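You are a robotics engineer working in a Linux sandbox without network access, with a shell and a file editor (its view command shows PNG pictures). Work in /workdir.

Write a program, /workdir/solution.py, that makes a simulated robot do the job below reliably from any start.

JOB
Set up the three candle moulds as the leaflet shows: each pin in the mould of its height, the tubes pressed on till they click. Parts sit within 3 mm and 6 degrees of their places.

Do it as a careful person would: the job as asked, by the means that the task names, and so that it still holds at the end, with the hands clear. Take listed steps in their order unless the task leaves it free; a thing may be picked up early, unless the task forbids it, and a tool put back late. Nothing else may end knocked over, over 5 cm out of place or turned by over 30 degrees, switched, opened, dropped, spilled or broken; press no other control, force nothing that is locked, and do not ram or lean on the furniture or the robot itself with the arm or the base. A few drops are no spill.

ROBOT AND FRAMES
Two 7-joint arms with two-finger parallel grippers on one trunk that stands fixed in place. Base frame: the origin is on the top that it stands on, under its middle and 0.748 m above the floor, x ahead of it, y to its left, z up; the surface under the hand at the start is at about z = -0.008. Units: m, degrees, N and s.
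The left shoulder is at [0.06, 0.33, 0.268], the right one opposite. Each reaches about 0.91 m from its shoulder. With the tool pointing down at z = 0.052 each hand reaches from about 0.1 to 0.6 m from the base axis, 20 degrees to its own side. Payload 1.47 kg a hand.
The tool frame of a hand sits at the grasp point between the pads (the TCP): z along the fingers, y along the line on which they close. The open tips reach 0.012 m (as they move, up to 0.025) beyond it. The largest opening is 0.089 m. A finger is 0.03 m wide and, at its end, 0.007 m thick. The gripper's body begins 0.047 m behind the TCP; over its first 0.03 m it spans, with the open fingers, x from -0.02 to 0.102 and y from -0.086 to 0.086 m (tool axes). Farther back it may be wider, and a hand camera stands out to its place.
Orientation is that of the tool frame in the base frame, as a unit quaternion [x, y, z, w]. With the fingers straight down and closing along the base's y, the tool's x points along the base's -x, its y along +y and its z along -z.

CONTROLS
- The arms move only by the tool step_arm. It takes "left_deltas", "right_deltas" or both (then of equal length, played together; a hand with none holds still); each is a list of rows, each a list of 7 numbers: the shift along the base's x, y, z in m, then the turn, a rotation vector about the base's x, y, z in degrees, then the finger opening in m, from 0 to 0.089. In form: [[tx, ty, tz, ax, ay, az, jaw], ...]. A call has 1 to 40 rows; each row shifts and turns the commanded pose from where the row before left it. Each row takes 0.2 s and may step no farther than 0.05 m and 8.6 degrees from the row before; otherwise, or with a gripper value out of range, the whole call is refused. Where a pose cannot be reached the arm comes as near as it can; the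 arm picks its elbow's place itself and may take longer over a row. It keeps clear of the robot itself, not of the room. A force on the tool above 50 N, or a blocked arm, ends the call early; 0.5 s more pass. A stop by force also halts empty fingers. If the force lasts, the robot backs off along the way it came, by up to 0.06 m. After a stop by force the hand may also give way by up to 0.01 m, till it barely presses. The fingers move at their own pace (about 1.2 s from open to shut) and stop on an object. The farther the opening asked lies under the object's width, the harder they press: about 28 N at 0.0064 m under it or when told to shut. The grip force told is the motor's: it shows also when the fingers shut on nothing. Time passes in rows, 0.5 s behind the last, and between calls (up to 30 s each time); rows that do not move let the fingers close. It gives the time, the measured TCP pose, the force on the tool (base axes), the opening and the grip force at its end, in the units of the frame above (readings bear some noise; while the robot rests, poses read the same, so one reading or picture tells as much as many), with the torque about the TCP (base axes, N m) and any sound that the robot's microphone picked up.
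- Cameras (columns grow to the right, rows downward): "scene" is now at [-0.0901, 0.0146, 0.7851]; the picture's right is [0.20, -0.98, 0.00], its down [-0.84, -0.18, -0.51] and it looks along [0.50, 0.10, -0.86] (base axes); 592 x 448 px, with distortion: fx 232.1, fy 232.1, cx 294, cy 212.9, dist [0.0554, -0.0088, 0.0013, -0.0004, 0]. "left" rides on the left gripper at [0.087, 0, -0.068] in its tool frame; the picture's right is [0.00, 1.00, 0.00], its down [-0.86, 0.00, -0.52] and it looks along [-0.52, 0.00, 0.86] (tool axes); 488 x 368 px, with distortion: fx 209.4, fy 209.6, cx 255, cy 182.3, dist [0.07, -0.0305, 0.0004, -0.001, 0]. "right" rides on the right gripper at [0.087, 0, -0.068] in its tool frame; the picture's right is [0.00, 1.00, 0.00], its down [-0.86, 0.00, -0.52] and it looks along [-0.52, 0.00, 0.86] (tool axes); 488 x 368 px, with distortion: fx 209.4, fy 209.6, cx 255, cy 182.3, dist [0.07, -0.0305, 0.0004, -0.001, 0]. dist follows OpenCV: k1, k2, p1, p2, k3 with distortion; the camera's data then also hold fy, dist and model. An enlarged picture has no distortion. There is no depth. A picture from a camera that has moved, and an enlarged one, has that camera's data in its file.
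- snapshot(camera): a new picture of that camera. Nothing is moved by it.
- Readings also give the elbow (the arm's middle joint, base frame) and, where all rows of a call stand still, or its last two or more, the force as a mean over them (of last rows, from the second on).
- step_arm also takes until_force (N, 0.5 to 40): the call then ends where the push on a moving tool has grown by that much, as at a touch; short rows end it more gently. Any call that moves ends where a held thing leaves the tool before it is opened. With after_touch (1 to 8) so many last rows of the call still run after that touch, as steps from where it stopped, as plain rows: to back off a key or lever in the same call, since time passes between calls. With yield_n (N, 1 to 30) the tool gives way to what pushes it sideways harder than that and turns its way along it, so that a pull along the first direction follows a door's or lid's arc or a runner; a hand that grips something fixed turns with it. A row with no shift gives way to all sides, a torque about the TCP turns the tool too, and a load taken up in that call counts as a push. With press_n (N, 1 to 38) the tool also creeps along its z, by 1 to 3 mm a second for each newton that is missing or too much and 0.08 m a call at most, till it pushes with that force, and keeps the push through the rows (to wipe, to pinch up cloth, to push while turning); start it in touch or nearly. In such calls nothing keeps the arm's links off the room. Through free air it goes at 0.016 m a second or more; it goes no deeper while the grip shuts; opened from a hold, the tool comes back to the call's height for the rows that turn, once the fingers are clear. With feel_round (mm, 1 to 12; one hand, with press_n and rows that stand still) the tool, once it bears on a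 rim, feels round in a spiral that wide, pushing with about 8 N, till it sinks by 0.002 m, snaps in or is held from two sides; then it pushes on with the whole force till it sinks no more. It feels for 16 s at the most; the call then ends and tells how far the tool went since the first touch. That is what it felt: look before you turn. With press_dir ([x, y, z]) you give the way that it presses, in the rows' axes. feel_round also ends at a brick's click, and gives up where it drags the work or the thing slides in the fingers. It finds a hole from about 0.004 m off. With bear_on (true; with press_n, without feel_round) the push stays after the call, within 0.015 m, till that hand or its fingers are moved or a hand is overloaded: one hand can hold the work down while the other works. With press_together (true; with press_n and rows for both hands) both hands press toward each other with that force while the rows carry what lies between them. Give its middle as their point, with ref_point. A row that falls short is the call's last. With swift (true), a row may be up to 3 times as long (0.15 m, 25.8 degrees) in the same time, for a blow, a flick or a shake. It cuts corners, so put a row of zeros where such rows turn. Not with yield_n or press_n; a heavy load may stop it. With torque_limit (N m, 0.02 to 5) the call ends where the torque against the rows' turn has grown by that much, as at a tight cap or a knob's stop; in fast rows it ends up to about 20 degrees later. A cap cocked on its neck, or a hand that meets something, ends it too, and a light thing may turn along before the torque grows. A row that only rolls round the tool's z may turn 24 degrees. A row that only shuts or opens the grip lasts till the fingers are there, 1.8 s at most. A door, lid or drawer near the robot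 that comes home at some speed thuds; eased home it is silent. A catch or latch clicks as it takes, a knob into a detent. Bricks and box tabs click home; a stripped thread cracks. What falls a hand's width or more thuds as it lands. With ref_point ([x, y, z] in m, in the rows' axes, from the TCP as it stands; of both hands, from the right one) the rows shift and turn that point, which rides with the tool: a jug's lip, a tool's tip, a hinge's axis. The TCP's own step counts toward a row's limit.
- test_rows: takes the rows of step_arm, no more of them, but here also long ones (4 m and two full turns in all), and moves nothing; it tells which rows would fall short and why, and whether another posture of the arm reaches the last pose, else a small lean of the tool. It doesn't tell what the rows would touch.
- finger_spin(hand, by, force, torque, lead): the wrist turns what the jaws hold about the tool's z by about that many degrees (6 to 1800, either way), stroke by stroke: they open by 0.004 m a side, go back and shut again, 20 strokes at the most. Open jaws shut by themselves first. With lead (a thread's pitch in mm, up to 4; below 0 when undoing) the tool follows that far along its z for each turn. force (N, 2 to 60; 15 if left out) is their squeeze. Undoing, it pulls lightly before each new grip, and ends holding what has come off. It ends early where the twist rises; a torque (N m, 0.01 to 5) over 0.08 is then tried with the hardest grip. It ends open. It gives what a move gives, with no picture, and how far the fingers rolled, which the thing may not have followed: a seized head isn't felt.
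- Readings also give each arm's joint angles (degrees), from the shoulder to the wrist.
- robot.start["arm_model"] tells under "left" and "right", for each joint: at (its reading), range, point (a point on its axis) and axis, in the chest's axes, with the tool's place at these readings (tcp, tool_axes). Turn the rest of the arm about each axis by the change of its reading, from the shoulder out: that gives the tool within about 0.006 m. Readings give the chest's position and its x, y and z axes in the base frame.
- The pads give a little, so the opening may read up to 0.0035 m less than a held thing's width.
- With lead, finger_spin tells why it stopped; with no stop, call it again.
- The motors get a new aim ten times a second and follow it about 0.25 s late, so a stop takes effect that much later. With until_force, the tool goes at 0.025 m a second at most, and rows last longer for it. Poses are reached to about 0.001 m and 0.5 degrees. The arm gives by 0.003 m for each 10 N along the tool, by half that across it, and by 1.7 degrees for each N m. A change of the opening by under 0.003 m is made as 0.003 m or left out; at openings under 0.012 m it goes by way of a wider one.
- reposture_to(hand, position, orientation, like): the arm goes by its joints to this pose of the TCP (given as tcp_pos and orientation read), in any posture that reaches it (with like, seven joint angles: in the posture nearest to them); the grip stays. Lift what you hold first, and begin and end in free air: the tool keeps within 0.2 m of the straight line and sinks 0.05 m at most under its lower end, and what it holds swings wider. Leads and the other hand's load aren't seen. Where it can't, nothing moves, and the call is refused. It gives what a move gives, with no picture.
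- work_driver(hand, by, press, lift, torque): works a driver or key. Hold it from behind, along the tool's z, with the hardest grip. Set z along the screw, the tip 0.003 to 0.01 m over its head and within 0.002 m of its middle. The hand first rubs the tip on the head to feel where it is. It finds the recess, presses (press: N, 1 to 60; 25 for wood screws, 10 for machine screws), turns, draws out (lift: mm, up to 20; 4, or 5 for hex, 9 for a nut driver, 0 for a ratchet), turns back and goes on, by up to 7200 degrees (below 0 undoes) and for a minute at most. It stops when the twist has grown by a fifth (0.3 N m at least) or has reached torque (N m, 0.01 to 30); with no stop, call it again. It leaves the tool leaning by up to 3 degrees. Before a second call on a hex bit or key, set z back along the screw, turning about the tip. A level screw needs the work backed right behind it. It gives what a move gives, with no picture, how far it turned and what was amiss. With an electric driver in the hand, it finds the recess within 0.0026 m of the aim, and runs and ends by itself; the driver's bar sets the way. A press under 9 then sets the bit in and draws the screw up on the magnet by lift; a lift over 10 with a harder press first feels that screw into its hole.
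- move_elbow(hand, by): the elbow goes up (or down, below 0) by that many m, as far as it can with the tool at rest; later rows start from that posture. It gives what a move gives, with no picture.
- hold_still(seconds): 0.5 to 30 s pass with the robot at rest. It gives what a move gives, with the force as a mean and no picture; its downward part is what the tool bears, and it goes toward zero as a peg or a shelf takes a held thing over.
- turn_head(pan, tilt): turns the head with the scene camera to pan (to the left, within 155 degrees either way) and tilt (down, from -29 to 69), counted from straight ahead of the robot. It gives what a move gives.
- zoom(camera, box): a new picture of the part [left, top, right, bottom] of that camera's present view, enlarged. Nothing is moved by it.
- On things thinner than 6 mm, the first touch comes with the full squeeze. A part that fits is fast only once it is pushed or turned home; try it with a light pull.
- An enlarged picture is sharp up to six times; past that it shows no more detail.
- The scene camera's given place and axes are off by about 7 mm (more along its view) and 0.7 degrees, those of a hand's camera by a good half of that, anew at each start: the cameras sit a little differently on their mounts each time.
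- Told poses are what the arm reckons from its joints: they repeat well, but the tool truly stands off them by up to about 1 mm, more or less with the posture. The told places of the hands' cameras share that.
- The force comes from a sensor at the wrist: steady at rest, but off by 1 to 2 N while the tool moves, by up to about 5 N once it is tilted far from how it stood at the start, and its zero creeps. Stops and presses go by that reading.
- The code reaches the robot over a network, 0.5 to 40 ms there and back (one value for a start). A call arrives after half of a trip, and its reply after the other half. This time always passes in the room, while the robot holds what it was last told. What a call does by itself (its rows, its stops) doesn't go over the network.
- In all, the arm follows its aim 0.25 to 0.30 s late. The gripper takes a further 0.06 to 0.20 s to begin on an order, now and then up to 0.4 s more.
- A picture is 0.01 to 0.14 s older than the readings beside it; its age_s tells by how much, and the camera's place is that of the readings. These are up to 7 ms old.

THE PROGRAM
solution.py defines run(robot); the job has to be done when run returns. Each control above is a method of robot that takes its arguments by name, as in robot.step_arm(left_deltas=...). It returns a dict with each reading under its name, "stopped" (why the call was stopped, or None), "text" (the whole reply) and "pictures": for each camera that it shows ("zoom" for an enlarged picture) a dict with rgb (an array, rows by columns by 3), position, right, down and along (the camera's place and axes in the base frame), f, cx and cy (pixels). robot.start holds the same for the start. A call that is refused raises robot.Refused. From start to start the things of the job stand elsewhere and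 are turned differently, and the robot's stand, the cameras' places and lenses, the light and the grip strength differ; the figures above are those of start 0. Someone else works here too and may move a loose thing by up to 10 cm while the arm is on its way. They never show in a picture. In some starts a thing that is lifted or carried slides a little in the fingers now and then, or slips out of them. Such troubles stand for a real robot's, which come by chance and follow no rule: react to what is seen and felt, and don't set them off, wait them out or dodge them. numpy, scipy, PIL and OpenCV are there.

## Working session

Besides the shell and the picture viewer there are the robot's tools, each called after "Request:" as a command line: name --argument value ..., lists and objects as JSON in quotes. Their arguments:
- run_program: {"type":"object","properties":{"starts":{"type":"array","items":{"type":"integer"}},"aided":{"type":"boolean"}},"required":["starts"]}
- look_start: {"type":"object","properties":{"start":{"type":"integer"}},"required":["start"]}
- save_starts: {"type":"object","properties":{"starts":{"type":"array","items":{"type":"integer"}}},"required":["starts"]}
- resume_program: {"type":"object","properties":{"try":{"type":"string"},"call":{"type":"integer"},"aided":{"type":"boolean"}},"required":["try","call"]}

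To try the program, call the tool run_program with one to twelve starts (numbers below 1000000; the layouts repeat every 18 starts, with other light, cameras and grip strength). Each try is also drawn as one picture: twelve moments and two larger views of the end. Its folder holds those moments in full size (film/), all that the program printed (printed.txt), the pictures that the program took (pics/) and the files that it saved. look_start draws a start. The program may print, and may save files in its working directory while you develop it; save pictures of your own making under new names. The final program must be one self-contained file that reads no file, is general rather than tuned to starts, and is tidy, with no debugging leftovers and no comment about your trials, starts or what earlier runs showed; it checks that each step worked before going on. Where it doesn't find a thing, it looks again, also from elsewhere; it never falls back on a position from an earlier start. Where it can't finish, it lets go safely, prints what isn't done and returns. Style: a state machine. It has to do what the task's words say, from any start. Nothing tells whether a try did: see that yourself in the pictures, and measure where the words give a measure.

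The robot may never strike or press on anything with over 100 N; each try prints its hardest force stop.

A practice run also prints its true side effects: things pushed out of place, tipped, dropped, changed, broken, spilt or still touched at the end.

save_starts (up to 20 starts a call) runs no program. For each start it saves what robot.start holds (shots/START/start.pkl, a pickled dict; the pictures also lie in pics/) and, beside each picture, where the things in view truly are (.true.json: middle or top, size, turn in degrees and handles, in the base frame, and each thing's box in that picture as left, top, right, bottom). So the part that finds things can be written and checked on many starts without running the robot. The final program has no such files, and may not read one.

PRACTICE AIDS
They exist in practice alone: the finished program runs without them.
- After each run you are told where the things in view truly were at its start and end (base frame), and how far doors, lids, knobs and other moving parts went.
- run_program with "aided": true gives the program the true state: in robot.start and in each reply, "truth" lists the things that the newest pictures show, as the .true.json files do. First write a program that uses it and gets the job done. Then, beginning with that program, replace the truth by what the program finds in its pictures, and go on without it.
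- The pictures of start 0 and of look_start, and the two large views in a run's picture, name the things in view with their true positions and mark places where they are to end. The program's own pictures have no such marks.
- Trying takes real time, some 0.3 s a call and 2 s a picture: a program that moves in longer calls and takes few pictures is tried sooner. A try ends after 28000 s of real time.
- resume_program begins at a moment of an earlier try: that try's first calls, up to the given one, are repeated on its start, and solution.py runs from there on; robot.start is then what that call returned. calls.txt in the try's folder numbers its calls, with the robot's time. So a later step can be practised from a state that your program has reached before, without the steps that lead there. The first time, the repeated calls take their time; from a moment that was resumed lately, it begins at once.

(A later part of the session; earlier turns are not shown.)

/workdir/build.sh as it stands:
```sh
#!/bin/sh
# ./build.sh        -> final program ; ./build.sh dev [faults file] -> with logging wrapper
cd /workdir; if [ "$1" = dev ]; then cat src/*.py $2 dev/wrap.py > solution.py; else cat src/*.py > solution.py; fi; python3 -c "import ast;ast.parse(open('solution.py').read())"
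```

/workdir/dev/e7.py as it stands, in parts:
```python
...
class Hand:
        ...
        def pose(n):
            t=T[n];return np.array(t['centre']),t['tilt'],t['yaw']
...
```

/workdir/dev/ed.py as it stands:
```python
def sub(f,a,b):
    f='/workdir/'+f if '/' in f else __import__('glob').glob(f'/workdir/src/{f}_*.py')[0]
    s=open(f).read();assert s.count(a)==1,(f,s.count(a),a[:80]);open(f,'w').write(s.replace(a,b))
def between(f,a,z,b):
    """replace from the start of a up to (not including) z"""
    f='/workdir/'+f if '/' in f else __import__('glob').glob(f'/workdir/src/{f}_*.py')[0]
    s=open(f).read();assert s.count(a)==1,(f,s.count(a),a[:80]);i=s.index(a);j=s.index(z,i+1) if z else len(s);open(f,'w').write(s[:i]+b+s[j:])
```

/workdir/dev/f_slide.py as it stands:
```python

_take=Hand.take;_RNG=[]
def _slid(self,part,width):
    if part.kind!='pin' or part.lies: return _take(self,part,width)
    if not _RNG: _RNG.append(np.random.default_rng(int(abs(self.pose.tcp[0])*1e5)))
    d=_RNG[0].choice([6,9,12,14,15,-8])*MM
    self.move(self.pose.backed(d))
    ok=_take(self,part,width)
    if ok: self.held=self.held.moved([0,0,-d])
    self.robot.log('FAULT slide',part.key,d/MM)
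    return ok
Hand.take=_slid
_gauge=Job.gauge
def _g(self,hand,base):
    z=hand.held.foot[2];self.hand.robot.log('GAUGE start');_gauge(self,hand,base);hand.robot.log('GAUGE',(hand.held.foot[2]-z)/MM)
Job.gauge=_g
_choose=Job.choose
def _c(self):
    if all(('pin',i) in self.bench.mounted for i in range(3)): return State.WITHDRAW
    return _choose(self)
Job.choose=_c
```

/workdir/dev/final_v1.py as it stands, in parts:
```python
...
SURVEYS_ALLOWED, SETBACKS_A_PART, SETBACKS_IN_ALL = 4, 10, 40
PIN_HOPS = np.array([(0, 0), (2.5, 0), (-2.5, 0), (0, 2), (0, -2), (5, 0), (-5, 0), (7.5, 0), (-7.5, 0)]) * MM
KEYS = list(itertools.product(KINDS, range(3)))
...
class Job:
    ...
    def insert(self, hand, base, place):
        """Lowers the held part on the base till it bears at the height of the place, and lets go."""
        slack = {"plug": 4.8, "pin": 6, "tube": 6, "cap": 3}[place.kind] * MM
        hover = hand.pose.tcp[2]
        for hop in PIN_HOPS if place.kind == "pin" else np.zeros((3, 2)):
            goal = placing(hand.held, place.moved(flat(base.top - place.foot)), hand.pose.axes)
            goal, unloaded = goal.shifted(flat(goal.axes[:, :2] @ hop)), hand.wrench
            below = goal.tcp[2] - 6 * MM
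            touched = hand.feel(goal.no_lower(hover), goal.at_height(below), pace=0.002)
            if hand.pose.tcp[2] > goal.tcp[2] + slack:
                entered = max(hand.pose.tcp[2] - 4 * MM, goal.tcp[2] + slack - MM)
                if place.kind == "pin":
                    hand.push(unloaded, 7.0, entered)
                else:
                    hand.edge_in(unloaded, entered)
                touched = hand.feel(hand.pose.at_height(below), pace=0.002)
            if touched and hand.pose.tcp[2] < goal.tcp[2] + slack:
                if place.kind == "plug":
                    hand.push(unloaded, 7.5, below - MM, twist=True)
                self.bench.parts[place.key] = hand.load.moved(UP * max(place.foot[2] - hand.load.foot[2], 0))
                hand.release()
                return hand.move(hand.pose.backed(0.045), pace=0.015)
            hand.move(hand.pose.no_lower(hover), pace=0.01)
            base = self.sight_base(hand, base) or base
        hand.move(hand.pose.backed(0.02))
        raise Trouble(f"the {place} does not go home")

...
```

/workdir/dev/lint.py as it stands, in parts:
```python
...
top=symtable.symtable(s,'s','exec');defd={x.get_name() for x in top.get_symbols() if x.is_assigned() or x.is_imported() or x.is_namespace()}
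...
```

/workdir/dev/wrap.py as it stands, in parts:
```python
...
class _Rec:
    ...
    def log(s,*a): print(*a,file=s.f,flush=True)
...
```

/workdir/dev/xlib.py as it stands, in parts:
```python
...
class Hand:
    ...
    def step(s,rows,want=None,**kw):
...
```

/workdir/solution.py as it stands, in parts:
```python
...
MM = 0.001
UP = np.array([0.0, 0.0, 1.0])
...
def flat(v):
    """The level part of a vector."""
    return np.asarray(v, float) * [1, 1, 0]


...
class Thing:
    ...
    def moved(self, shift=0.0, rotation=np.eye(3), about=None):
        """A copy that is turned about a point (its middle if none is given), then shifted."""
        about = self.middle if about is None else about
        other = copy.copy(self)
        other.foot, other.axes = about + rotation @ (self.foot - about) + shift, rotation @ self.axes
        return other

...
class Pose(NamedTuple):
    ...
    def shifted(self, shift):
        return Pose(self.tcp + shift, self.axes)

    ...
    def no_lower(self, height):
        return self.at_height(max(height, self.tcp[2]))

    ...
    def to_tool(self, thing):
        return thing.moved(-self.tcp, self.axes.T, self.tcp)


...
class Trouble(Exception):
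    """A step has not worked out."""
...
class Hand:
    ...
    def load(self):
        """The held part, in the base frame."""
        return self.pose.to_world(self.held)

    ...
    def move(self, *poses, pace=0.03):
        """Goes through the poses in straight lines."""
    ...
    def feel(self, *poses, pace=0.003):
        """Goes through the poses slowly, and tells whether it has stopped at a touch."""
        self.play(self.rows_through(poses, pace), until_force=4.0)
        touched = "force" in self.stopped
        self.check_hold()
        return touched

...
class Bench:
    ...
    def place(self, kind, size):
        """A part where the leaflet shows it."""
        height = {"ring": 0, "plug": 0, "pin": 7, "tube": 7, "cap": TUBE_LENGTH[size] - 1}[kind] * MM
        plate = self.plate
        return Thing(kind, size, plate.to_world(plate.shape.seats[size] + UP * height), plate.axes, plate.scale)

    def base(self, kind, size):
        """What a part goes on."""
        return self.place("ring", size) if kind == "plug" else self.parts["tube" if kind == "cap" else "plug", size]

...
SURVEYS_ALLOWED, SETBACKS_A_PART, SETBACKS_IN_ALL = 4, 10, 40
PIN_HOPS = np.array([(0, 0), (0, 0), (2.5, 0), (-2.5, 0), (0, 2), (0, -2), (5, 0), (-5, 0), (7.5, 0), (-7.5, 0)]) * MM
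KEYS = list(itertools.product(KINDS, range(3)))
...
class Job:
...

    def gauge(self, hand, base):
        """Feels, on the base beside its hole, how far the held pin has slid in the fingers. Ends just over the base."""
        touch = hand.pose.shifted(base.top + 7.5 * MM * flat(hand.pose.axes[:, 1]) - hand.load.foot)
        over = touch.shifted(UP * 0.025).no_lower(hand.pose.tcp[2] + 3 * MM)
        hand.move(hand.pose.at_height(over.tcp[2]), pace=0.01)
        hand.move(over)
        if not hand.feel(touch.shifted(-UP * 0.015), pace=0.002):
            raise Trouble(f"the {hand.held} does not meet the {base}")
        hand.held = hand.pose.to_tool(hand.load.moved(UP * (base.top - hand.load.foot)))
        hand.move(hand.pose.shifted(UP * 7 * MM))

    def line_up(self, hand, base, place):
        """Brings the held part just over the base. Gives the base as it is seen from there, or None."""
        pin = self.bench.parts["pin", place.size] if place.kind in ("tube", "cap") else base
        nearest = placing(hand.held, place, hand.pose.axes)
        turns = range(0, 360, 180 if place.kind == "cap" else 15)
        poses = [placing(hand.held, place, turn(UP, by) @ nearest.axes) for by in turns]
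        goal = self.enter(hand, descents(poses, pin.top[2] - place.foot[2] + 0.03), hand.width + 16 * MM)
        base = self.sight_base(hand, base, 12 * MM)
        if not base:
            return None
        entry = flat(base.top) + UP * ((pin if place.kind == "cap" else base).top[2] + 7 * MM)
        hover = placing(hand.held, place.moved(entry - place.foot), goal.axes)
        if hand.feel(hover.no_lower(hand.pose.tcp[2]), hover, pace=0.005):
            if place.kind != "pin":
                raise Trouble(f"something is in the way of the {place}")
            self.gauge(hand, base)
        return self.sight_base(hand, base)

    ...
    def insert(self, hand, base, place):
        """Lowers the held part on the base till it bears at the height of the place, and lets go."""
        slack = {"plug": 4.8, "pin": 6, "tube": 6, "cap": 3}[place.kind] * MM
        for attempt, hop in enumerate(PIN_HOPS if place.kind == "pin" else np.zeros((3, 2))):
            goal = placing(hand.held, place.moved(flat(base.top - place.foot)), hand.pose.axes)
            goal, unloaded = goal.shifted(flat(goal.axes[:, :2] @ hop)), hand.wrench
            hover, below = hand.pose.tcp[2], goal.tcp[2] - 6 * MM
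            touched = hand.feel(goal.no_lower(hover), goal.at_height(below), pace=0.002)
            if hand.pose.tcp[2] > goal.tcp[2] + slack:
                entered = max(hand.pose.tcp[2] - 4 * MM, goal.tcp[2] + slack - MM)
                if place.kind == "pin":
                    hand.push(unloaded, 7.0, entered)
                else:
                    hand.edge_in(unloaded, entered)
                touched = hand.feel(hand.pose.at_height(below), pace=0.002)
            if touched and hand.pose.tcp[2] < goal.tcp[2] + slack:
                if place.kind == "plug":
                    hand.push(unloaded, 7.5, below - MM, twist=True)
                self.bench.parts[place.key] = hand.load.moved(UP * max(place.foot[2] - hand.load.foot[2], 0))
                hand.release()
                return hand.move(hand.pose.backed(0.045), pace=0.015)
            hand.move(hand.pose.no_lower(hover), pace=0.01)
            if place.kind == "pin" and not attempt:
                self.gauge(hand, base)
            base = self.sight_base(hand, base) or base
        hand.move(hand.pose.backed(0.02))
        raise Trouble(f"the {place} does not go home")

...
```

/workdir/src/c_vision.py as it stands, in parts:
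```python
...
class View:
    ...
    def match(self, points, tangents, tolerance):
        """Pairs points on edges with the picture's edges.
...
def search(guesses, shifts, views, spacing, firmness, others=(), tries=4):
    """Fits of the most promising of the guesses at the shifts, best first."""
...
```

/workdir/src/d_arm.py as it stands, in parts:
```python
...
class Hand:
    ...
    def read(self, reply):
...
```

```bash
cd /workdir && dev/L 054_start213 170 285 150
```

```text
 #170 313.8 l step [252.2 135.5 100.2] yaw 30 F [-1.5 -0.5 8.2] w 4.0/26 
 #171 314.6 l step [251.1 135.9 100.2] yaw 30 F [0.3 1.0 0.6] w 4.0/26 
 #172 315.7 l step? [251.8 134.9 100.2] yaw 30 F [-0.3 0.2 0.2] w 4.0/26 TOUCH 
 #173 316.5 l step [251.5 135.5 107.7] yaw 30 F [-0.5 0.0 -0.2] w 4.0/26 
GAUGE start
 #174 317.5 l step [251.6 135.3 125.6] yaw 30 F [-0.5 0.2 -0.2] w 4.0/26 
 #175 318.3 l step [254.3 129.7 125.2] yaw 30 F [-0.5 0.1 -0.1] w 4.0/25 
 #176 320.6 l step? [255. 129.1 113.7] yaw 30 F [-0.3 0.1 -0.1] w 4.0/26 TOUCH 
 #177 321.4 l step [254.6 130.8 121.7] yaw 30 F [-0.6 0.2 0.0] w 4.0/26 
GAUGE 12.896653997546109
 load small pin [254.4 130.9 71.1] tilt 0.4 sc 0.78 err [0.4 -1.1 1.1] ttilt 2 in tool [-0.2 0.1 83.7] [-0. -0.]
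 sight small plug [251.1 136.7 19.4] tilt 0.9 sc 0.56 err [0.1 -0.3 1.4] ttilt 0 moved [0.6 -0.3 0.1]
 #179 325.6 l step? [251.7 136.4 99.9] yaw 30 F [-0.8 -0.3 0.2] w 4.0/25 TOUCH 
 release 0.8 high
 #180 326.7 l step [251.7 136.4 99.8] yaw 30 F [-0.3 0.2 0.0] w 20.1/0 
 #181 328.1 l step [250.9 136.4 144.7] yaw 30 F [-0.6 0.3 -0.4] w 20.1/0 
== VERIFY ('pin' 0) t 328.1 cpu 50
 #182 329.5 l step [251.2 136.2 144.9] yaw 30 F [-0.4 0.2 -0.2] w 50.2/0 
 #183 331.8 l step [251.2 136.9 132. ] yaw 30 F [-0.2 0.0 0.1] w 50.2/0 
 #185 334.6 l repo [251.6 136.4 132.3] yaw -70 [45 -33 0 163 0 50 -25] F [-0.4 0.1 0.1] w 50.2/0 
 pin small pin [251.6 135.5 48.7] tilt 3.1 sc 0.81 err [-0.4 -0.5 0.7] ttilt 3
 study small pin [251.6 135.5 48.7] tilt 3.1 sc 0.81 err [-0.4 -0.5 0.7] ttilt 3
== PICK ('pin' 1) t 334.6 cpu 52
 grasp cost 0.85 spare 20
 #187 338.1 l repo [334.7 452.6 196.5] yaw -35 [-24 -32 0 152 0 61 -59] F [-0.4 -0.1 -0.2] w 50.2/0 
 #188 339.3 l step [335. 451.5 196.4] yaw -35 F [-0.4 0.0 -0.1] w 60.1/0 
 sight small stand [334.4 452.5 8.8] tilt 0.0 sc 0.60 moved [-0. 0.6 -0. ]
 sight small stand [319.1 383.5 9. ] tilt 0.0 sc 0.55 moved [-1.1 -0.3 -0. ]
 grasp cost 0.85 spare 20
 #190 342.0 l repo [334.5 452.9 131.8] yaw 45 [-24 -26 0 158 0 47 21] F [-0.5 0.4 0.0] w 60.1/0 
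 sight small stand [334.1 451.3 8.8] tilt 0.0 sc 0.60 moved [-0.3 -1.2 -0. ]
 sight small stand [319.2 382.6 9. ] tilt 0.0 sc 0.53 moved [0.1 -0.9 -0. ]
 sight small stand [334.8 452.1 10.6] tilt 0.0 sc 0.64 moved [0.7 0.8 1.8]
 pin medium pin [335. 452. 43.2] tilt 0.3 sc 0.80 err [-0. 0. 0.2] ttilt 0
 grasp cost 0.85 spare 20
 #192 344.6 l repo [334.6 452. 133.8] yaw 15 [-24 -26 0 158 0 48 -9] F [-0.6 0.1 0.1] w 60.1/0 
 #193 346.2 l step [334.5 452.1 133.7] yaw 15 F [-0.4 0.0 -0.1] w 24.1/0 
 #194 350.0 l step? [335. 452.3 88.5] yaw 15 F [-0.3 0.2 0.2] w 24.1/0 
 #195 350.7 l step [335. 452.4 102.9] yaw 15 F [0.0 0.4 0.4] w 24.1/0 
 #196 352.1 l step [334.6 452.1 101.8] yaw 15 F [-0.4 0.3 0.0] w 4.0/25 
FAULT slide ('pin' 1) 14.0
 #197 353.5 l step [334.6 452.1 132.4] yaw 15 F [-0.5 0.3 -0.3] w 4.0/25 
== MOUNT ('pin' 1) t 353.5 cpu 54
 #198 355.9 l repo [339.2 111.6 144.9] yaw 15 [39 -16 -1 148 0 48 53] F [-0.5 0.2 0.0] w 4.0/25 
 load medium pin [339.3 111.5 100.3] tilt 0.1 sc 0.80 err [-0.7 -0.5 14.3] ttilt 0 in tool [-0.2 0. 85.2] [0.2 -0. ]
 sight medium plug [339.9 111.5 19.2] tilt 0.7 sc 0.54 err [-0.1 -0.5 0.2] ttilt 0 moved [0.3 0.4 0.1]
 #200 357.8 l step? [339.5 111.4 122.7] yaw 15 F [-0.4 0.2 0.2] w 4.0/25 
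 load medium pin [339.6 111.4 78.1] tilt 0.0 sc 0.80 err [-0.4 0.4 14.1] ttilt 0 in tool [-0.2 0. 85.2] [0.2 -0. ]
 sight medium plug [339.8 111.3 19.3] tilt 0.6 sc 0.61 err [-0.2 -0.7 0.3] ttilt 0 moved [-0. -0.1 0.1]
 #202 360.0 l step? [340.1 110.8 114.9] yaw 15 F [-0.5 0.4 0.5] w 4.0/25 TOUCH 
 #203 361.0 l step [340.9 110.2 114.7] yaw 15 F [-0.7 0.5 5.7] w 4.0/25 
 #204 361.9 l step [341.5 109.1 114.7] yaw 15 F [-0.8 0.1 9.0] w 4.0/26 
 #205 362.7 l step [341.6 109.4 114.7] yaw 15 F [-0.1 0.6 0.6] w 4.0/26 
 #206 363.8 l step? [341.7 109.8 114.6] yaw 15 F [-0.5 0.2 0.4] w 4.0/25 TOUCH 
 #207 364.6 l step [341.4 110.1 122.9] yaw 15 F [-0.7 0.1 -0.3] w 4.0/26 
GAUGE start
 #208 365.6 l step [341.5 109.9 140.1] yaw 15 F [-0.5 -0.1 0.0] w 4.0/25 
 #209 366.5 l step [341.5 103.1 140.3] yaw 15 F [-0.4 0.1 0.3] w 4.0/25 
 #210 368.9 l step? [341.6 103.1 128.7] yaw 15 F [-0.1 0.1 0.3] w 4.0/26 TOUCH 
 #211 369.7 l step [341.4 103.8 135.9] yaw 15 F [-0.6 0.1 -0.1] w 4.0/26 
GAUGE 13.447190392754035
 load medium pin [341.5 103.7 77.9] tilt 0.1 sc 0.80 err [0.5 -1.3 0.9] ttilt 2 in tool [-0.3 -0. 98.7] [0.2 -0. ]
 sight medium plug [339.7 111.3 19.4] tilt 0.5 sc 0.62 err [-0.3 -0.7 0.4] ttilt 0 moved [-0.1 0. 0.1]
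 #213 372.4 l step? [339.8 110.8 128.5] yaw 15 F [-0.2 0.2 0.5] w 4.0/25 TOUCH 
 #214 373.4 l step [340.8 109.8 128.4] yaw 15 F [-0.9 0.2 5.5] w 4.0/26 
 #215 374.3 l step [341.5 109.7 128.2] yaw 15 F [-0.6 -0.1 8.9] w 4.0/25 
 #216 375.1 l step [341.5 110.1 128.2] yaw 15 F [-0.5 0.3 0.6] w 4.0/25 
 #217 376.2 l step? [341.9 109.7 128.1] yaw 15 F [-0.6 0.2 0.6] w 4.0/25 TOUCH 
 #218 377.0 l step [341.5 110.1 135.4] yaw 15 F [-0.4 0.0 -0.1] w 4.0/25 
 load medium pin [341.4 110.5 77.4] tilt 0.4 sc 0.80 err [2.4 -1.5 0.4] ttilt 5 in tool [-0.3 -0. 98.7] [0.2 -0. ]
 sight medium plug [339.6 111.1 19.5] tilt 0.4 sc 0.59 err [-0.4 -0.9 0.5] ttilt 0 moved [-0.2 -0.2 0.1]
 #220 379.2 l step? [342.5 111.3 128. ] yaw 15 F [-0.5 0.4 0.4] w 4.0/26 TOUCH 
 #221 380.2 l step [342.8 110.9 128. ] yaw 15 F [-0.3 0.2 5.1] w 4.0/25 
 #222 381.1 l step [343.8 109.8 128. ] yaw 15 F [-0.8 -0.3 8.6] w 4.0/25 
 #223 381.9 l step [343.1 110.1 128. ] yaw 15 F [-0.3 0.5 0.6] w 4.0/25 
 #224 383.1 l step? [343.3 109.2 128.1] yaw 15 F [-0.5 0.0 0.1] w 4.0/26 TOUCH 
 #225 383.9 l step [343.1 109.8 135.2] yaw 15 F [-0.3 0.0 -0.3] w 4.0/26 
 load medium pin [343.2 109.7 77.2] tilt 0.1 sc 0.80 err [3.2 -1.3 0.2] ttilt 6 in tool [-0.3 -0. 98.7] [0.2 -0. ]
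 sight medium plug [340. 111.4 19.6] tilt 0.4 sc 0.60 err [-0. -0.6 0.6] ttilt 0 moved [0.4 0.2 0.1]
 #227 386.4 l step? [337.7 110.8 127.9] yaw 15 F [-0.1 0.2 0.3] w 4.0/26 TOUCH 
 #228 387.4 l step [338.5 110.2 127.8] yaw 15 F [-0.6 0.2 5.2] w 4.0/26 
 #229 388.4 l step [339.3 109.5 127.6] yaw 15 F [-0.4 -0.2 8.3] w 4.0/26 
 #230 389.2 l step [339.4 110. 127.6] yaw 15 F [-0.2 0.6 0.6] w 4.0/25 
 #231 390.3 l step? [339.6 109.5 127.6] yaw 15 F [0.1 0.3 0.7] w 4.0/26 TOUCH 
 #232 391.1 l step [339.3 109.7 134.7] yaw 15 F [-0.5 0.2 -0.3] w 4.0/26 
 load medium pin [339.4 109.6 76.7] tilt 0.1 sc 0.80 err [5.4 -1.4 0.7] ttilt 9 in tool [-0.3 -0. 98.7] [0.2 -0. ]
 sight medium plug [340.2 111.3 19.7] tilt 0.3 sc 0.59 err [0.2 -0.7 1.7] ttilt 0 moved [0.2 -0.1 0.1]
 #234 393.1 l step? [340.7 109.2 127.3] yaw 15 F [-0.1 0.2 0.6] w 4.0/25 TOUCH 
 #235 394.1 l step [341.9 108.4 127.3] yaw 15 F [-0.7 0.1 4.8] w 4.0/26 
 #236 395.1 l step [342.9 107.9 126.7] yaw 15 F [0.1 0.1 8.1] w 4.0/26 
 #237 395.9 l step [342.7 108.1 126.8] yaw 15 F [-0.7 0.7 1.0] w 4.0/25 
 #238 397.1 l step? [342.9 107.8 126.7] yaw 15 F [0.0 0.2 0.3] w 4.0/25 TOUCH 
 #239 397.9 l step [342.3 108.1 134.9] yaw 15 F [-0.4 0.1 -0.2] w 4.0/26 
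 load medium pin [342.4 108.3 76.9] tilt 0.2 sc 0.80 err [6.4 -0.7 -0.1] ttilt 11 in tool [-0.3 -0. 98.7] [0.2 -0. ]
 sight medium plug [339.9 111.2 19.7] tilt 0.3 sc 0.59 err [-0.1 -0.8 1.7] ttilt 0 moved [-0.3 -0. 0. ]
 #241 400.4 l step? [339.9 113.3 126.7] yaw 15 F [-0.4 0.1 0.1] w 4.0/25 TOUCH 
 #242 401.4 l step [341. 112.3 126.2] yaw 15 F [-0.2 0.3 4.3] w 4.0/26 
 #243 402.4 l step [342. 111.7 125.9] yaw 15 F [0.5 0.5 8.3] w 4.0/26 
 #244 403.1 l step [341.7 111.7 125.9] yaw 15 F [-1.4 0.1 1.0] w 4.0/26 
 #245 404.3 l step? [342.1 111.3 125.7] yaw 15 F [-0.3 0.1 0.3] w 4.0/26 TOUCH 
 #246 405.1 l step [341.4 111.8 135.1] yaw 15 F [-0.4 0.2 -0.3] w 4.0/26 
 load medium pin [341.7 111.9 77.1] tilt 0.2 sc 0.80 err [7.7 -0.1 -0.9] ttilt 14 in tool [-0.3 -0. 98.7] [0.2 -0. ]
 sight medium plug [340. 111.4 19.8] tilt 0.3 sc 0.56 err [0. -0.6 1.8] ttilt 0 moved [0.2 0.2 0.1]
 #248 407.6 l step? [345.5 112.2 124.8] yaw 15 F [-0.5 -0.1 -0.2] w 4.0/26 TOUCH 
 #249 408.6 l step [345.7 111.9 124.7] yaw 15 F [0.1 0.1 4.7] w 4.0/26 
 #250 409.6 l step [346.9 111.3 124.5] yaw 15 F [0.6 0.2 7.3] w 4.0/26 
 #251 410.4 l step [346.1 111.9 124.8] yaw 15 F [-0.4 -0.2 -0.2] w 4.0/26 
 #252 411.6 l step? [346.4 111.7 124.1] yaw 15 F [-0.2 0.2 0.0] w 4.0/26 TOUCH 
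 #253 412.6 l step [346. 111.7 134.8] yaw 15 F [-0.3 -0.1 -0.6] w 4.0/26 
 load medium pin [345.9 111.7 76.8] tilt 0.2 sc 0.80 err [9.9 -0.3 -2.2] ttilt 17 in tool [-0.3 -0. 98.7] [0.2 -0. ]
 sight medium plug [339.9 111.3 19.9] tilt 0.3 sc 0.52 err [-0.1 -0.7 1.9] ttilt 0 moved [-0.1 -0.1 0.1]
 #255 417.3 l step? [335.5 109.7 109.1] yaw 15 F [-0.5 -0.1 0.6] w 4.0/25 
 #256 418.5 l step [335.6 109.8 134.6] yaw 15 F [-0.2 0.1 -0.5] w 4.0/26 
 load medium pin [335.9 109.9 76.6] tilt 0.2 sc 0.80 err [9.9 0.9 -2.4] ttilt 16 in tool [-0.3 -0. 98.7] [0.2 -0. ]
 sight medium plug [339.8 111.3 19.9] tilt 0.2 sc 0.60 err [-0.2 -0.7 1.9] ttilt 0 moved [-0.1 0. 0.1]
 #258 421.9 l step? [347.5 113.3 123.9] yaw 15 F [-0.1 0.0 0.0] w 4.0/26 TOUCH 
 #259 422.9 l step [348.5 112.3 123.2] yaw 15 F [-0.1 0.2 4.3] w 4.0/26 
 #260 423.9 l step [349.7 111.7 122.8] yaw 15 F [0.9 0.5 7.4] w 4.0/26 
 #261 424.7 l step [348.5 111.6 122.6] yaw 15 F [-0.6 0.1 0.0] w 4.0/26 
 #262 426.0 l step? [350.2 111.2 121.5] yaw 15 F [-0.2 0.1 -0.3] w 4.0/25 TOUCH 
 #263 427.0 l step [349. 111.8 135. ] yaw 15 F [-0.5 0.0 -0.4] w 4.0/26 
 load medium pin [349. 111.6 77. ] tilt 0.3 sc 0.80 err [12. 0.6 -3. ] ttilt 21 in tool [-0.3 -0. 98.7] [0.2 -0. ]
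 sight medium plug [339.9 111.4 20. ] tilt 0.3 sc 0.56 err [-0.1 -0.6 2. ] ttilt 0 moved [0.1 0.1 0. ]
 #265 432.2 l step? [333. 108.9 108.7] yaw 15 F [-0.4 -0.1 0.0] w 4.0/26 
 #266 433.4 l step [332.9 108.9 135. ] yaw 15 F [-0.5 -0.1 -0.3] w 4.0/26 
 load medium pin [332.9 109.1 77. ] tilt 0.2 sc 0.80 err [11.9 1.1 -3. ] ttilt 21 in tool [-0.3 -0. 98.7] [0.2 -0. ]
 sight medium plug [340.1 111.4 20. ] tilt 0.2 sc 0.65 err [0.1 -0.6 2. ] ttilt 0 moved [0.2 0. 0.1]
 #268 434.3 l step [332.7 109. 155. ] yaw 15 F [-0.3 -0.1 -0.1] w 4.0/26 
PRINT Setback in MOUNT: the medium pin does not go home.
== LET_GO ('pin' 1) t 434.3 cpu 55
 #269 436.2 l repo [304.2 314.8 147.3] yaw 15 [3 -43 0 166 0 56 19] F [-0.4 0.0 0.0] w 4.0/25 
 load medium pin [304.3 314.8 89.3] tilt 0.0 sc 0.80 err [12.3 1.8 -2.7] ttilt 21 in tool [-0.3 -0. 98.7] [0.2 -0. ]
 sight small stand [304.3 314.6 10.4] tilt 0.0 sc 0.59 moved [-0.2 0. -0. ]
 #271 438.1 l step? [304.6 314.5 124. ] yaw 15 F [-0.4 -0.2 -0.1] w 4.0/26 
 load medium pin [304.7 314.5 66. ] tilt 0.0 sc 0.80 err [12.7 1.5 -3. ] ttilt 21 in tool [-0.3 -0. 98.7] [0.2 -0. ]
 sight small stand [304.4 314.4 10.3] tilt 0.0 sc 0.52 moved [0.1 -0.1 -0. ]
 #273 441.9 l step? [304.1 314.3 95.6] yaw 15 F [-0.4 -0.1 -0.1] w 4.0/26 
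 #274 443.1 l step [303.9 314.6 124.4] yaw 15 F [-0.4 -0.1 -0.3] w 4.0/25 
GAUGE start
 #275 444.1 l step [303.7 314.5 142. ] yaw 15 F [-0.4 -0.1 -0.2] w 4.0/25 
 #276 444.9 l step [306.9 306.6 141.7] yaw 15 F [-0.3 0.0 -0.3] w 4.0/26 
 #277 449.5 l step? [306.8 306.6 101.1] yaw 15 F [-0.5 0.0 -0.2] w 4.0/26 
 #278 450.2 l step [307.3 306.8 102.2] yaw 15 F [-0.3 0.3 -0.3] w 4.0/25 
 #279 451.8 l step? [306.7 306.8 94.7] yaw 15 F [-0.2 -0.1 -0.2] w 4.0/26 TOUCH 
 release -19.4 high
 #280 452.9 l step [306.7 306.8 94.7] yaw 15 F [-0.2 0.0 -0.3] w 20.1/0 
 #281 453.9 l step [306.8 306.9 144.9] yaw 15 F [-0.3 0.0 -0.1] w 20.1/0 
PRINT Setback in LET_GO: the medium pin does not meet the small stand.
== PICK ('pin' 2) t 453.9 cpu 56
 grasp cost 1.07 spare 20
 #282 455.9 l repo [318.9 382.8 212.2] yaw 65 [-12 -42 0 155 0 67 53] F [-0.3 -0.2 -0.1] w 20.1/0 
 #283 457.5 l step [319. 382.8 212.2] yaw 65 F [-0.5 0.0 -0.1] w 60.1/0 
 sight small stand [319.1 382.3 8.9] tilt 0.0 sc 0.39 moved [-0. -0.3 -0. ]
 sight small stand [304.4 314.8 10.3] tilt 0.0 sc 0.45 moved [-0. 0.4 -0. ]
 grasp cost 1.07 spare 20
 #285 460.1 l repo [319.4 382.3 146.8] yaw -15 [-11 -37 -1 163 0 54 -26] F [-0.4 0.1 -0.3] w 60.1/0 
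```

```bash
cd /workdir && cat > dev/q3.py <<'EOF'
"""python dev/q3.py RUNGLOB.. : pin insert traces (TCP height of each call above the release height)"""
import sys,glob,re
n=0;plain=0
for g in sys.argv[1:]:
  for d in sorted(glob.glob(f'/workdir/runs/{g}*')):
    try: L=open(d+'/log.txt').read().split('\n')
    except OSError: continue
    on=False
    for l in L:
        if l.startswith('=='): on=l.startswith("== MOUNT ('pin'");T=[];loads=0
        elif on:
            if ' load ' in l:
                loads+=1;m=re.search(r'ttilt (\d+)',l)
                if loads>=2: T.append('L'+(m.group(1) if m else '?'))
            m=re.match(r'\s+#(\d+) [\d.]+ . step(\??) \[\s*([-\d.]+)\s+([-\d.]+)\s+([-\d.]+)\s*\]',l)
            if m and loads>=2: T.append((m.group(2),float(m.group(5)),'TOUCH' in l))
            if 'GAUGE start' in l: T.append('G')
            if 'release' in l:
                z=[t for t in T if not isinstance(t,str)][-1][1];n+=1;on=False
                if len(T)==2: plain+=1
                else: print(d[-12:],' '.join(t if isinstance(t,str) else f'{t[1]-z:.1f}'+('T' if t[2] else t[0]) for t in T)[:260])
print(n,plain)
EOF
python dev/q3.py 04 050 053
```

```text
040_start121 L0 13.2T 13.0 8.4 8.4 0.0T
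044_start130 L0 10.4T 7.2 4.0 4.1 0.0T
044_start131 L0 12.0T 8.9 5.7 5.8 0.0T
045_start139 L0 13.2T 9.8 6.8 6.8 0.0T
045_start140 L0 12.1T 9.9 6.5 6.4 0.0T
050_start147 L3 10.9T 8.1 5.6 5.6 0.0T
050_start150 L1 13.0T 12.5 6.5 6.9 0.0T
107 100
```

```bash
cd /workdir && python - <<'EOF'
exec(open('dev/ed.py').read())
sub('f', "PIN_HOPS = np.array([(0, 0), (0, 0), (2.5, 0),", "PIN_HOPS = np.array([(0, 0), (2.5, 0),")
between('f', "    def gauge(self, hand, base):", "    def line_up(", '''    def gauge(self, hand, base):
        """Feels, on the base beside its hole, how far the held pin has slid in the fingers."""
        touch = hand.pose.shifted(base.top + 7.5 * MM * flat(hand.pose.axes[:, 1]) - hand.load.foot)
        if not hand.feel(touch.no_lower(hand.pose.tcp[2]), touch.shifted(-UP * 0.02), pace=0.002):
            hand.move(touch.shifted(UP * 0.03))
            raise Trouble(f"the {hand.held} does not meet the {base}")
        hand.held = hand.pose.to_tool(hand.load.moved(UP * (base.top - hand.load.foot)))
        hand.move(hand.pose.shifted(UP * 7 * MM))

''')
sub('f', '''            if place.kind != "pin":
                raise Trouble(f"something is in the way of the {place}")
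            self.gauge(hand, base)
''', '''            raise Trouble(f"something is in the way of the {place}")
''')
sub('f', '''        entry = flat(base.top) + UP *''', '''        if place.kind == "pin":
            self.gauge(hand, base)
        entry = flat(base.top) + UP *''')
sub('f', '''        for attempt, hop in enumerate(PIN_HOPS if place.kind == "pin" else np.zeros((3, 2))):
''', '''        hover = hand.pose.tcp[2]
        for hop in PIN_HOPS if place.kind == "pin" else np.zeros((3, 2)):
''')
sub('f', '''            hover, below = hand.pose.tcp[2], goal.tcp[2] - 6 * MM
''', '''            below = goal.tcp[2] - 6 * MM
''')
sub('f', '''            if place.kind == "pin" and not attempt:
                self.gauge(hand, base)
''', '')
sub('f', '''            if hand.pose.tcp[2] > goal.tcp[2] + slack:
''', '''            beside_hole = place.kind == "pin" and hand.load.foot[2] > base.top[2] - 0.4 * MM
            if hand.pose.tcp[2] > goal.tcp[2] + slack and not beside_hole:
''')
EOF
./build.sh && python dev/lint.py; diff solution.py dev/final_v1.py; sed -i 's/choice(\[6,9,12,14,15,-8\])/choice([12,14,15,14,-8])/' dev/f_slide.py; ./build.sh dev dev/f_slide.py; dev/L 054_start213 312 392 150 | grep -v "step \|repo \|sight small stand" | cut -c1-150
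```

```text
attrs never read set()
unknown attrs set()
long lines [] total 1973
1803,1811d1802
<     def gauge(self, hand, base):
<         """Feels, on the base beside its hole, how far the held pin has slid in the fingers."""
<         touch = hand.pose.shifted(base.top + 7.5 * MM * flat(hand.pose.axes[:, 1]) - hand.load.foot)
<         if not hand.feel(touch.no_lower(hand.pose.tcp[2]), touch.shifted(-UP * 0.02), pace=0.002):
<             hand.move(touch.shifted(UP * 0.03))
<             raise Trouble(f"the {hand.held} does not meet the {base}")
<         hand.held = hand.pose.to_tool(hand.load.moved(UP * (base.top - hand.load.foot)))
<         hand.move(hand.pose.shifted(UP * 7 * MM))
< 
1822,1823d1812
<         if place.kind == "pin":
<             self.gauge(hand, base)
1858,1859c1847
<             beside_hole = place.kind == "pin" and hand.load.foot[2] > base.top[2] - 0.4 * MM
<             if hand.pose.tcp[2] > goal.tcp[2] + slack and not beside_hole:
---
>             if hand.pose.tcp[2] > goal.tcp[2] + slack:
 pin large pin [430.9 86.4 63.9] tilt 3.3 sc 0.78 err [-0.1 -0.6 0.9] ttilt 3
 study large pin [430.9 86.4 63.9] tilt 3.3 sc 0.78 err [-0.1 -0.6 0.9] ttilt 3
== PICK ('pin' 1) t 502.1 cpu 61
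 grasp cost 0.80 spare 20
 grasp cost 0.80 spare 20
PRINT Setback in PICK: the medium pin is not in this stand.
== LET_GO ('pin' 1) t 509.2 cpu 63
== FIND ('pin' 1) t 511.6 cpu 63
 cand medium pin [202.6 150. 2.2] tilt 90.6 sc 0.31 err [-107.4 -130. -5.8] ttilt 96 
 cand medium pin [201.3 151.6 0.6] tilt 92.1 sc 0.43 err [-108.7 -128.4 -7.4] ttilt 96 
 cand medium pin [473.4 71.7 1.7] tilt 94.6 sc 0.38 err [163.4 -208.3 -6.3] ttilt 96 
 cand medium pin [220.1 -112.5 11.9] tilt 90.6 sc 0.38 err [-89.9 -392.5 3.9] ttilt 96 new
 cand medium pin [475.9 72.6 1.8] tilt 94.5 sc 0.34 err [165.9 -207.4 -6.2] ttilt 96 
 cand medium pin [303.3 278.4 1.9] tilt 95.9 sc 0.33 err [-6.7 -1.6 -6.1] ttilt 96 new
 study medium pin [212.8 -111.4 3.5] tilt 91.4 sc 0.26
 study medium pin [308.3 281.3 3.3] tilt 93.5 sc 0.52 err [-1.7 1.3 -4.7] ttilt 96
== PICK ('pin' 1) t 593.9 cpu 124
 grasp cost 1.73 spare 18
 sight medium pin [310. 282.2 3.2] tilt 93.5 sc 0.33 err [-0. 2.2 -4.8] ttilt 96 moved [1.7 0.8 -0.1]
 grasp cost 1.73 spare 18
 sight medium pin [313.7 281.5 2.6] tilt 93.4 sc 0.40 err [3.7 1.5 -5.4] ttilt 96 moved [3.7 -0.7 -0.6]
 study medium pin [311. 280.3 1.4] tilt 96.4 sc 0.48 err [1. 0.3 -6.6] ttilt 96
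 sight medium pin [311.3 280.4 1.3] tilt 97.2 sc 0.46 err [1.3 0.4 -6.7] ttilt 96 moved [0.3 0.1 -0.2]
 grasp cost 2.86 spare 18
 #357 641.6 l step? [354.4 298.5 27.5] yaw 24 F [-0.4 0.2 0.1] w 22.1/0 TOUCH 
PRINT Setback in PICK: the fingers did not get round the medium pin.
== LET_GO ('pin' 1) t 643.3 cpu 131
== PICK ('pin' 1) t 645.1 cpu 132
 grasp cost 4.43 spare 9
 sight medium pin [308.7 283.1 1. ] tilt 97.1 sc 0.27 err [-1.3 1.1 -7. ] ttilt 95 moved [-2.6 2.6 -0.2]
 grasp cost 4.85 spare 9
 sight medium pin [305.5 279.8 1. ] tilt 97.1 sc 0.66 err [-4.5 -2.2 -7. ] ttilt 95 moved [-3.2 -3.2 -0. ]
 study medium pin [309.5 281.4 5.8] tilt 97.7 sc 0.61 err [-0.5 -0.6 -2.2] ttilt 95
 sight medium pin [309.5 281.5 5.5] tilt 97.0 sc 0.56 err [-0.5 -0.5 -2.5] ttilt 95 moved [0.1 0. -0.3]
 grasp cost 3.94 spare 18
 #372 677.1 l step? [267.1 264.1 34.1] yaw -158 F [-0.5 0.1 0.0] w 22.1/0 TOUCH 
PRINT Setback in PICK: the fingers did not get round the medium pin.
== LET_GO ('pin' 1) t 681.4 cpu 138
== PICK ('pin' 1) t 683.0 cpu 138
 grasp cost 4.34 spare 18
 sight medium pin NOT SEEN moved 
PRINT Setback in PICK: the medium pin is not where it was.
== LET_GO ('pin' 1) t 700.4 cpu 140
== FIND ('pin' 1) t 702.2 cpu 140
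 cand medium pin [201.7 151.4 1.1] tilt 91.3 sc 0.47 err [-112.3 -125.6 -2.9] ttilt 90 
 cand medium pin [312.9 276.7 2.9] tilt 91.2 sc 0.35 err [-1.1 -0.3 -1.1] ttilt 90 new
 cand medium pin [290.5 455.4 11.7] tilt 89.8 sc 0.33 err [-23.5 178.4 7.7] ttilt 90 new
 cand medium pin [470.3 273.5 9.6] tilt 88.8 sc 0.32 err [156.3 -3.5 5.6] ttilt 90 new
 cand medium pin [418.2 230.6 0.4] tilt 94.8 sc 0.26 err [104.2 -46.4 -3.6] ttilt 90 new
```

Request:
run_program --starts '[212,213,216,217]' --aided true

```text
start 212: the program ran to its end; ended at 520 s after 286 calls; force stops 0; side effects: none; picture: runs/055_start212/film.png
truly, at the start (base frame, m): mould plate middle [0.238, 0.073, 0.0], turned -6.0 degrees; small mould plug middle [0.32, 0.391, 0.006], turned -96.0 degrees; small centring cap middle [0.24, -0.253, 0.003], turned -90.0 degrees; medium mould plug middle [0.312, 0.315, 0.006], turned -96.0 degrees; medium centring cap middle [0.24, -0.175, 0.003], turned -90.0 degrees; large mould plug middle [0.328, 0.467, 0.006], turned -96.0 degrees; large centring cap middle [0.24, -0.097, 0.003], turned -90.0 degrees; small mould tube middle [0.348, -0.324, 0.008], turned -108.0 degrees; medium mould tube middle [0.334, -0.097, 0.028], turned -90.0 degrees; large mould tube middle [0.296, -0.243, 0.018], turned 158.0 degrees; leaflet middle [0.543, 0.105, 0.124], turned -91.0 degrees; yellow t-shirt middle [0.541, -0.263, 0.026], its own corners (two of the hem, then the upper outer ends) [[0.445, -0.297, -0.005], [0.537, -0.299, -0.007], [0.61, -0.334, -0.004], [0.505, -0.169, -0.007]], the middle of its top edge [0.635, -0.222, 0.002], 23% lying open; tube tray middle [0.287, -0.175, -0.003], turned -90.0 degrees
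truly, at the end (base frame, m): mould plate middle [0.238, 0.073, 0.0], turned -6.0 degrees; small mould plug middle [0.149, 0.082, 0.012], turned -165.0 degrees; small centring cap middle [0.24, -0.253, 0.003], turned -90.0 degrees; medium mould plug middle [0.239, 0.073, 0.012], turned -91.0 degrees; medium wick pin middle [0.24, 0.071, 0.048], turned -94.0 degrees; medium centring cap middle [0.24, -0.175, 0.003], turned -90.0 degrees; large mould plug middle [0.327, 0.064, 0.012], turned -44.0 degrees; long wick pin middle [0.327, 0.062, 0.055], turned -119.0 degrees; large centring cap middle [0.24, -0.097, 0.003], turned -90.0 degrees; small mould tube middle [0.348, -0.324, 0.008], turned -108.0 degrees; medium mould tube middle [0.334, -0.097, 0.028], turned -90.0 degrees; large mould tube middle [0.296, -0.243, 0.018], turned 158.0 degrees; plug tray middle [0.276, 0.396, 0.001], turned -96.0 degrees; creased cotton square middle [0.387, 0.899, 0.132], its own corners [[0.207, 1.045, 0.133], [0.206, 0.779, 0.132], [0.551, 0.767, 0.135], [0.551, 1.033, 0.133]], 100% lying open; ironing board middle [0.384, 0.9, -0.31], turned 1.0 degrees
[200] Setback in PICK: the large pin is not in this stand.
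[211] Setback in PICK: the fingers did not get round the medium pin.
[253] Setback in PICK: the fingers did not get round the large pin.
[285] Not done: small tube, medium tube, large tube, small cap, medium cap, large cap.

start 213: the program ran to its end; ended at 410 s after 231 calls; force stops 0; side effects: none; picture: runs/055_start213/film.png
truly, at the start (base frame, m): mould plate middle [0.34, 0.112, 0.006], turned -16.0 degrees; small mould plug middle [0.423, 0.361, 0.013], turned -102.0 degrees; short wick pin middle [0.304, 0.316, 0.035], turned -102.0 degrees; small centring cap middle [0.259, -0.279, 0.009], turned -96.0 degrees; medium mould plug middle [0.406, 0.284, 0.013], turned -102.0 degrees; medium centring cap middle [0.267, -0.199, 0.009], turned -96.0 degrees; large mould plug middle [0.44, 0.437, 0.013], turned -102.0 degrees; long wick pin middle [0.321, 0.381, 0.05], turned -102.0 degrees; large centring cap middle [0.276, -0.12, 0.009], turned -96.0 degrees; small mould tube middle [0.387, -0.268, 0.019], turned -5.0 degrees; medium mould tube middle [0.372, -0.13, 0.035], turned -96.0 degrees; large mould tube middle [0.363, -0.209, 0.042], turned -96.0 degrees; yellow t-shirt middle [0.558, -0.327, 0.032], its own corners (two of the hem, then the upper outer ends) [[0.458, -0.347, 0.001], [0.549, -0.361, -0.001], [0.617, -0.407, 0.002], [0.535, -0.228, -0.001]], the middle of its top edge [0.656, -0.298, 0.009], 23% lying open; leaflet middle [0.609, 0.058, 0.131], turned -95.0 degrees; tube tray middle [0.315, -0.204, 0.003], turned -96.0 degrees
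truly, at the end (base frame, m): mould plate middle [0.34, 0.112, 0.006], turned -16.0 degrees; small mould plug middle [0.251, 0.137, 0.019], turned -150.0 degrees; short wick pin middle [0.251, 0.136, 0.048], turned -102.0 degrees; small centring cap middle [0.259, -0.279, 0.009], turned -96.0 degrees; medium mould plug middle [0.34, 0.111, 0.019], turned -90.0 degrees; medium wick pin middle [0.34, 0.111, 0.056], turned -101.0 degrees; medium centring cap middle [0.267, -0.199, 0.009], turned -96.0 degrees; large mould plug middle [0.428, 0.086, 0.019], turned -46.0 degrees; long wick pin middle [0.43, 0.086, 0.063], turned -86.0 degrees; large centring cap middle [0.276, -0.12, 0.009], turned -96.0 degrees; small mould tube middle [0.387, -0.268, 0.019], turned -5.0 degrees; medium mould tube middle [0.372, -0.13, 0.035], turned -96.0 degrees; large mould tube middle [0.363, -0.209, 0.042], turned -96.0 degrees; iron middle [0.212, 0.889, 0.219], turned -97.0 degrees; plug tray middle [0.379, 0.371, 0.008], turned -102.0 degrees; creased cotton square middle [0.563, 0.846, 0.138], its own corners [[0.404, 1.014, 0.14], [0.367, 0.751, 0.138], [0.707, 0.692, 0.141], [0.743, 0.956, 0.139]], 100% lying open
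truly, parts that move: iron heat dial turns from 0 (shut) to 270 (open) degrees: 0 at the start, 0 to 0 on the way, 0 at the end
[230] Not done: small tube, medium tube, large tube, small cap, medium cap, large cap.

start 216: the program ran to its end; ended at 409 s after 233 calls; force stops 0; side effects: none; picture: runs/055_start216/film.png
truly, at the start (base frame, m): mould plate middle [0.34, 0.156, -0.001], turned 171.0 degrees; small mould plug middle [0.39, 0.412, 0.006], turned -95.0 degrees; small centring cap middle [0.331, -0.256, 0.003], turned -86.0 degrees; medium mould plug middle [0.383, 0.337, 0.006], turned -95.0 degrees; medium centring cap middle [0.326, -0.18, 0.003], turned -86.0 degrees; large mould plug middle [0.396, 0.488, 0.006], turned -95.0 degrees; large centring cap middle [0.322, -0.103, 0.003], turned -86.0 degrees; small mould tube middle [0.451, -0.326, 0.008], turned -123.0 degrees; medium mould tube middle [0.422, -0.097, 0.027], turned -86.0 degrees; large mould tube middle [0.404, -0.222, 0.018], turned -45.0 degrees; leaflet middle [0.613, 0.183, 0.124], turned -92.0 degrees; tube tray middle [0.377, -0.177, -0.003], turned -86.0 degrees; yellow t-shirt middle [0.629, -0.258, 0.025], its own corners (two of the hem, then the upper outer ends) [[0.534, -0.295, -0.005], [0.626, -0.294, -0.007], [0.701, -0.327, -0.005], [0.59, -0.165, -0.007]], the middle of its top edge [0.721, -0.213, 0.002], 23% lying open; plug tray middle [0.346, 0.416, 0.001], turned -95.0 degrees
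truly, at the end (base frame, m): mould plate middle [0.34, 0.156, -0.001], turned 171.0 degrees; small mould plug middle [0.429, 0.141, 0.012], turned -116.0 degrees; small centring cap middle [0.331, -0.256, 0.003], turned -86.0 degrees; medium mould plug middle [0.34, 0.156, 0.012], turned -105.0 degrees; medium wick pin middle [0.339, 0.156, 0.048], turned -100.0 degrees; medium centring cap middle [0.326, -0.18, 0.003], turned -86.0 degrees; large mould plug middle [0.252, 0.169, 0.011], turned -120.0 degrees; long wick pin middle [0.25, 0.17, 0.055], turned -93.0 degrees; large centring cap middle [0.322, -0.103, 0.003], turned -86.0 degrees; small mould tube middle [0.451, -0.326, 0.008], turned -123.0 degrees; medium mould tube middle [0.422, -0.097, 0.027], turned -86.0 degrees; large mould tube middle [0.404, -0.222, 0.018], turned -45.0 degrees; plug tray middle [0.346, 0.416, 0.001], turned -95.0 degrees; creased cotton square middle [0.432, 0.897, 0.132], its own corners [[0.246, 1.036, 0.133], [0.255, 0.771, 0.132], [0.6, 0.771, 0.135], [0.591, 1.037, 0.132]], 100% lying open; ironing board middle [0.428, 0.898, -0.31], turned 3.0 degrees; iron middle [0.079, 0.88, 0.206], turned -87.0 degrees
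[232] Not done: small tube, medium tube, large tube, small cap, medium cap, large cap.

start 217: the program ran to its end; ended at 434 s after 244 calls; force stops 0; side effects: none; picture: runs/055_start217/film.png
truly, at the start (base frame, m): mould plate middle [0.258, 0.038, 0.007], turned -159.0 degrees; small mould plug middle [0.397, 0.36, 0.013], turned -95.0 degrees; small centring cap middle [0.269, -0.299, 0.01], turned -94.0 degrees; medium mould plug middle [0.39, 0.282, 0.013], turned -95.0 degrees; medium wick pin middle [0.299, 0.44, 0.043], turned -95.0 degrees; medium centring cap middle [0.274, -0.216, 0.01], turned -94.0 degrees; large mould plug middle [0.405, 0.438, 0.013], turned -95.0 degrees; long wick pin middle [0.29, 0.369, 0.051], turned -95.0 degrees; large centring cap middle [0.279, -0.134, 0.01], turned -94.0 degrees; small mould tube middle [0.383, -0.281, 0.02], turned -44.0 degrees; medium mould tube middle [0.375, -0.14, 0.035], turned -94.0 degrees; large mould tube middle [0.37, -0.222, 0.043], turned -94.0 degrees; yellow t-shirt middle [0.555, -0.33, 0.033], its own corners (two of the hem, then the upper outer ends) [[0.456, -0.353, 0.002], [0.547, -0.364, 0.0], [0.617, -0.407, 0.003], [0.529, -0.232, 0.0]], the middle of its top edge [0.652, -0.297, 0.009], 23% lying open; leaflet middle [0.597, 0.11, 0.131], turned -93.0 degrees; tube tray middle [0.322, -0.219, 0.005], turned -94.0 degrees
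truly, at the end (base frame, m): mould plate middle [0.258, 0.038, 0.007], turned -159.0 degrees; small mould plug middle [0.345, 0.071, 0.019], turned -93.0 degrees; short wick pin middle [0.346, 0.07, 0.049], turned -98.0 degrees; small centring cap middle [0.269, -0.299, 0.01], turned -94.0 degrees; medium mould plug middle [0.259, 0.038, 0.019], turned -106.0 degrees; medium wick pin middle [0.257, 0.039, 0.056], turned -93.0 degrees; medium centring cap middle [0.274, -0.216, 0.01], turned -94.0 degrees; large mould plug middle [0.172, 0.005, 0.019], turned 149.0 degrees; large centring cap middle [0.279, -0.134, 0.01], turned -94.0 degrees; small mould tube middle [0.383, -0.281, 0.02], turned -44.0 degrees; medium mould tube middle [0.375, -0.14, 0.035], turned -94.0 degrees; large mould tube middle [0.37, -0.222, 0.043], turned -94.0 degrees; creased cotton square middle [0.516, 0.842, 0.139], its own corners [[0.35, 1.005, 0.14], [0.323, 0.74, 0.139], [0.665, 0.694, 0.142], [0.692, 0.959, 0.14]], 100% lying open; plug tray middle [0.352, 0.364, 0.009], turned -95.0 degrees; ironing board middle [0.512, 0.844, -0.303], turned -5.0 degrees; yellow t-shirt middle [0.555, -0.33, 0.033], its own corners (two of the hem, then the upper outer ends) [[0.456, -0.353, 0.002], [0.547, -0.364, 0.0], [0.617, -0.407, 0.003], [0.529, -0.232, 0.0]], the middle of its top edge [0.652, -0.297, 0.009], 23% lying open
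[188] Setback in PICK: the fingers did not get round the medium pin.
[243] Not done: small tube, medium tube, large tube, small cap, medium cap, large cap.
```

```bash
cd /workdir && for d in runs/055_*; do echo "--- $d"; grep "FAULT\|GAUGE [-0-9]\|PRINT" $d/log.txt | cut -c1-100; done; python dev/q3.py 055
```

```text
--- runs/055_start212
FAULT slide ('pin', 0) 14.0
GAUGE 13.25666668137633
PRINT Setback in PICK: the large pin is not in this stand.
FAULT slide ('pin', 1) 15.0
PRINT Setback in PICK: the fingers did not get round the medium pin.
FAULT slide ('pin', 1) 14.0
GAUGE 13.304136505551982
FAULT slide ('pin', 2) 15.0
PRINT Setback in PICK: the fingers did not get round the large pin.
FAULT slide ('pin', 2) 14.0
GAUGE 14.242308310157368
PRINT Not done: small tube, medium tube, large tube, small cap, medium cap, large cap.
--- runs/055_start213
FAULT slide ('pin', 0) -8.0
GAUGE -8.550230834414002
FAULT slide ('pin', 1) 14.0
GAUGE 14.181597575699604
FAULT slide ('pin', 2) 14.0
GAUGE 13.06473449159555
PRINT Not done: small tube, medium tube, large tube, small cap, medium cap, large cap.
--- runs/055_start216
FAULT slide ('pin', 0) -8.0
GAUGE -8.674955653239058
FAULT slide ('pin', 1) 12.0
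GAUGE 11.444843503508286
FAULT slide ('pin', 2) 12.0
GAUGE 11.8045704639909
PRINT Not done: small tube, medium tube, large tube, small cap, medium cap, large cap.
--- runs/055_start217
FAULT slide ('pin', 0) 12.0
GAUGE 11.431920235950257
FAULT slide ('pin', 1) 15.0
PRINT Setback in PICK: the fingers did not get round the medium pin.
FAULT slide ('pin', 2) 15.0
GAUGE 13.766814769085325
FAULT slide ('pin', 1) -8.0
GAUGE -8.421651042056084
PRINT Not done: small tube, medium tube, large tube, small cap, medium cap, large cap.
055_start212 G L2 0.0T
055_start212 G L6 0.0T
055_start212 G L5 0.0T
055_start213 G L0 10.6T 8.3 4.8 4.9 0.0T
055_start213 G L1 0.0T
055_start213 G L2 0.0T
055_start216 G L0 0.0T
055_start216 G L1 0.0T
055_start216 G L2 0.0T
055_start217 G L1 0.0T
055_start217 G L3 0.0T
055_start217 G L5 9.1T 5.6 3.3 3.3 0.0T
12 0
```

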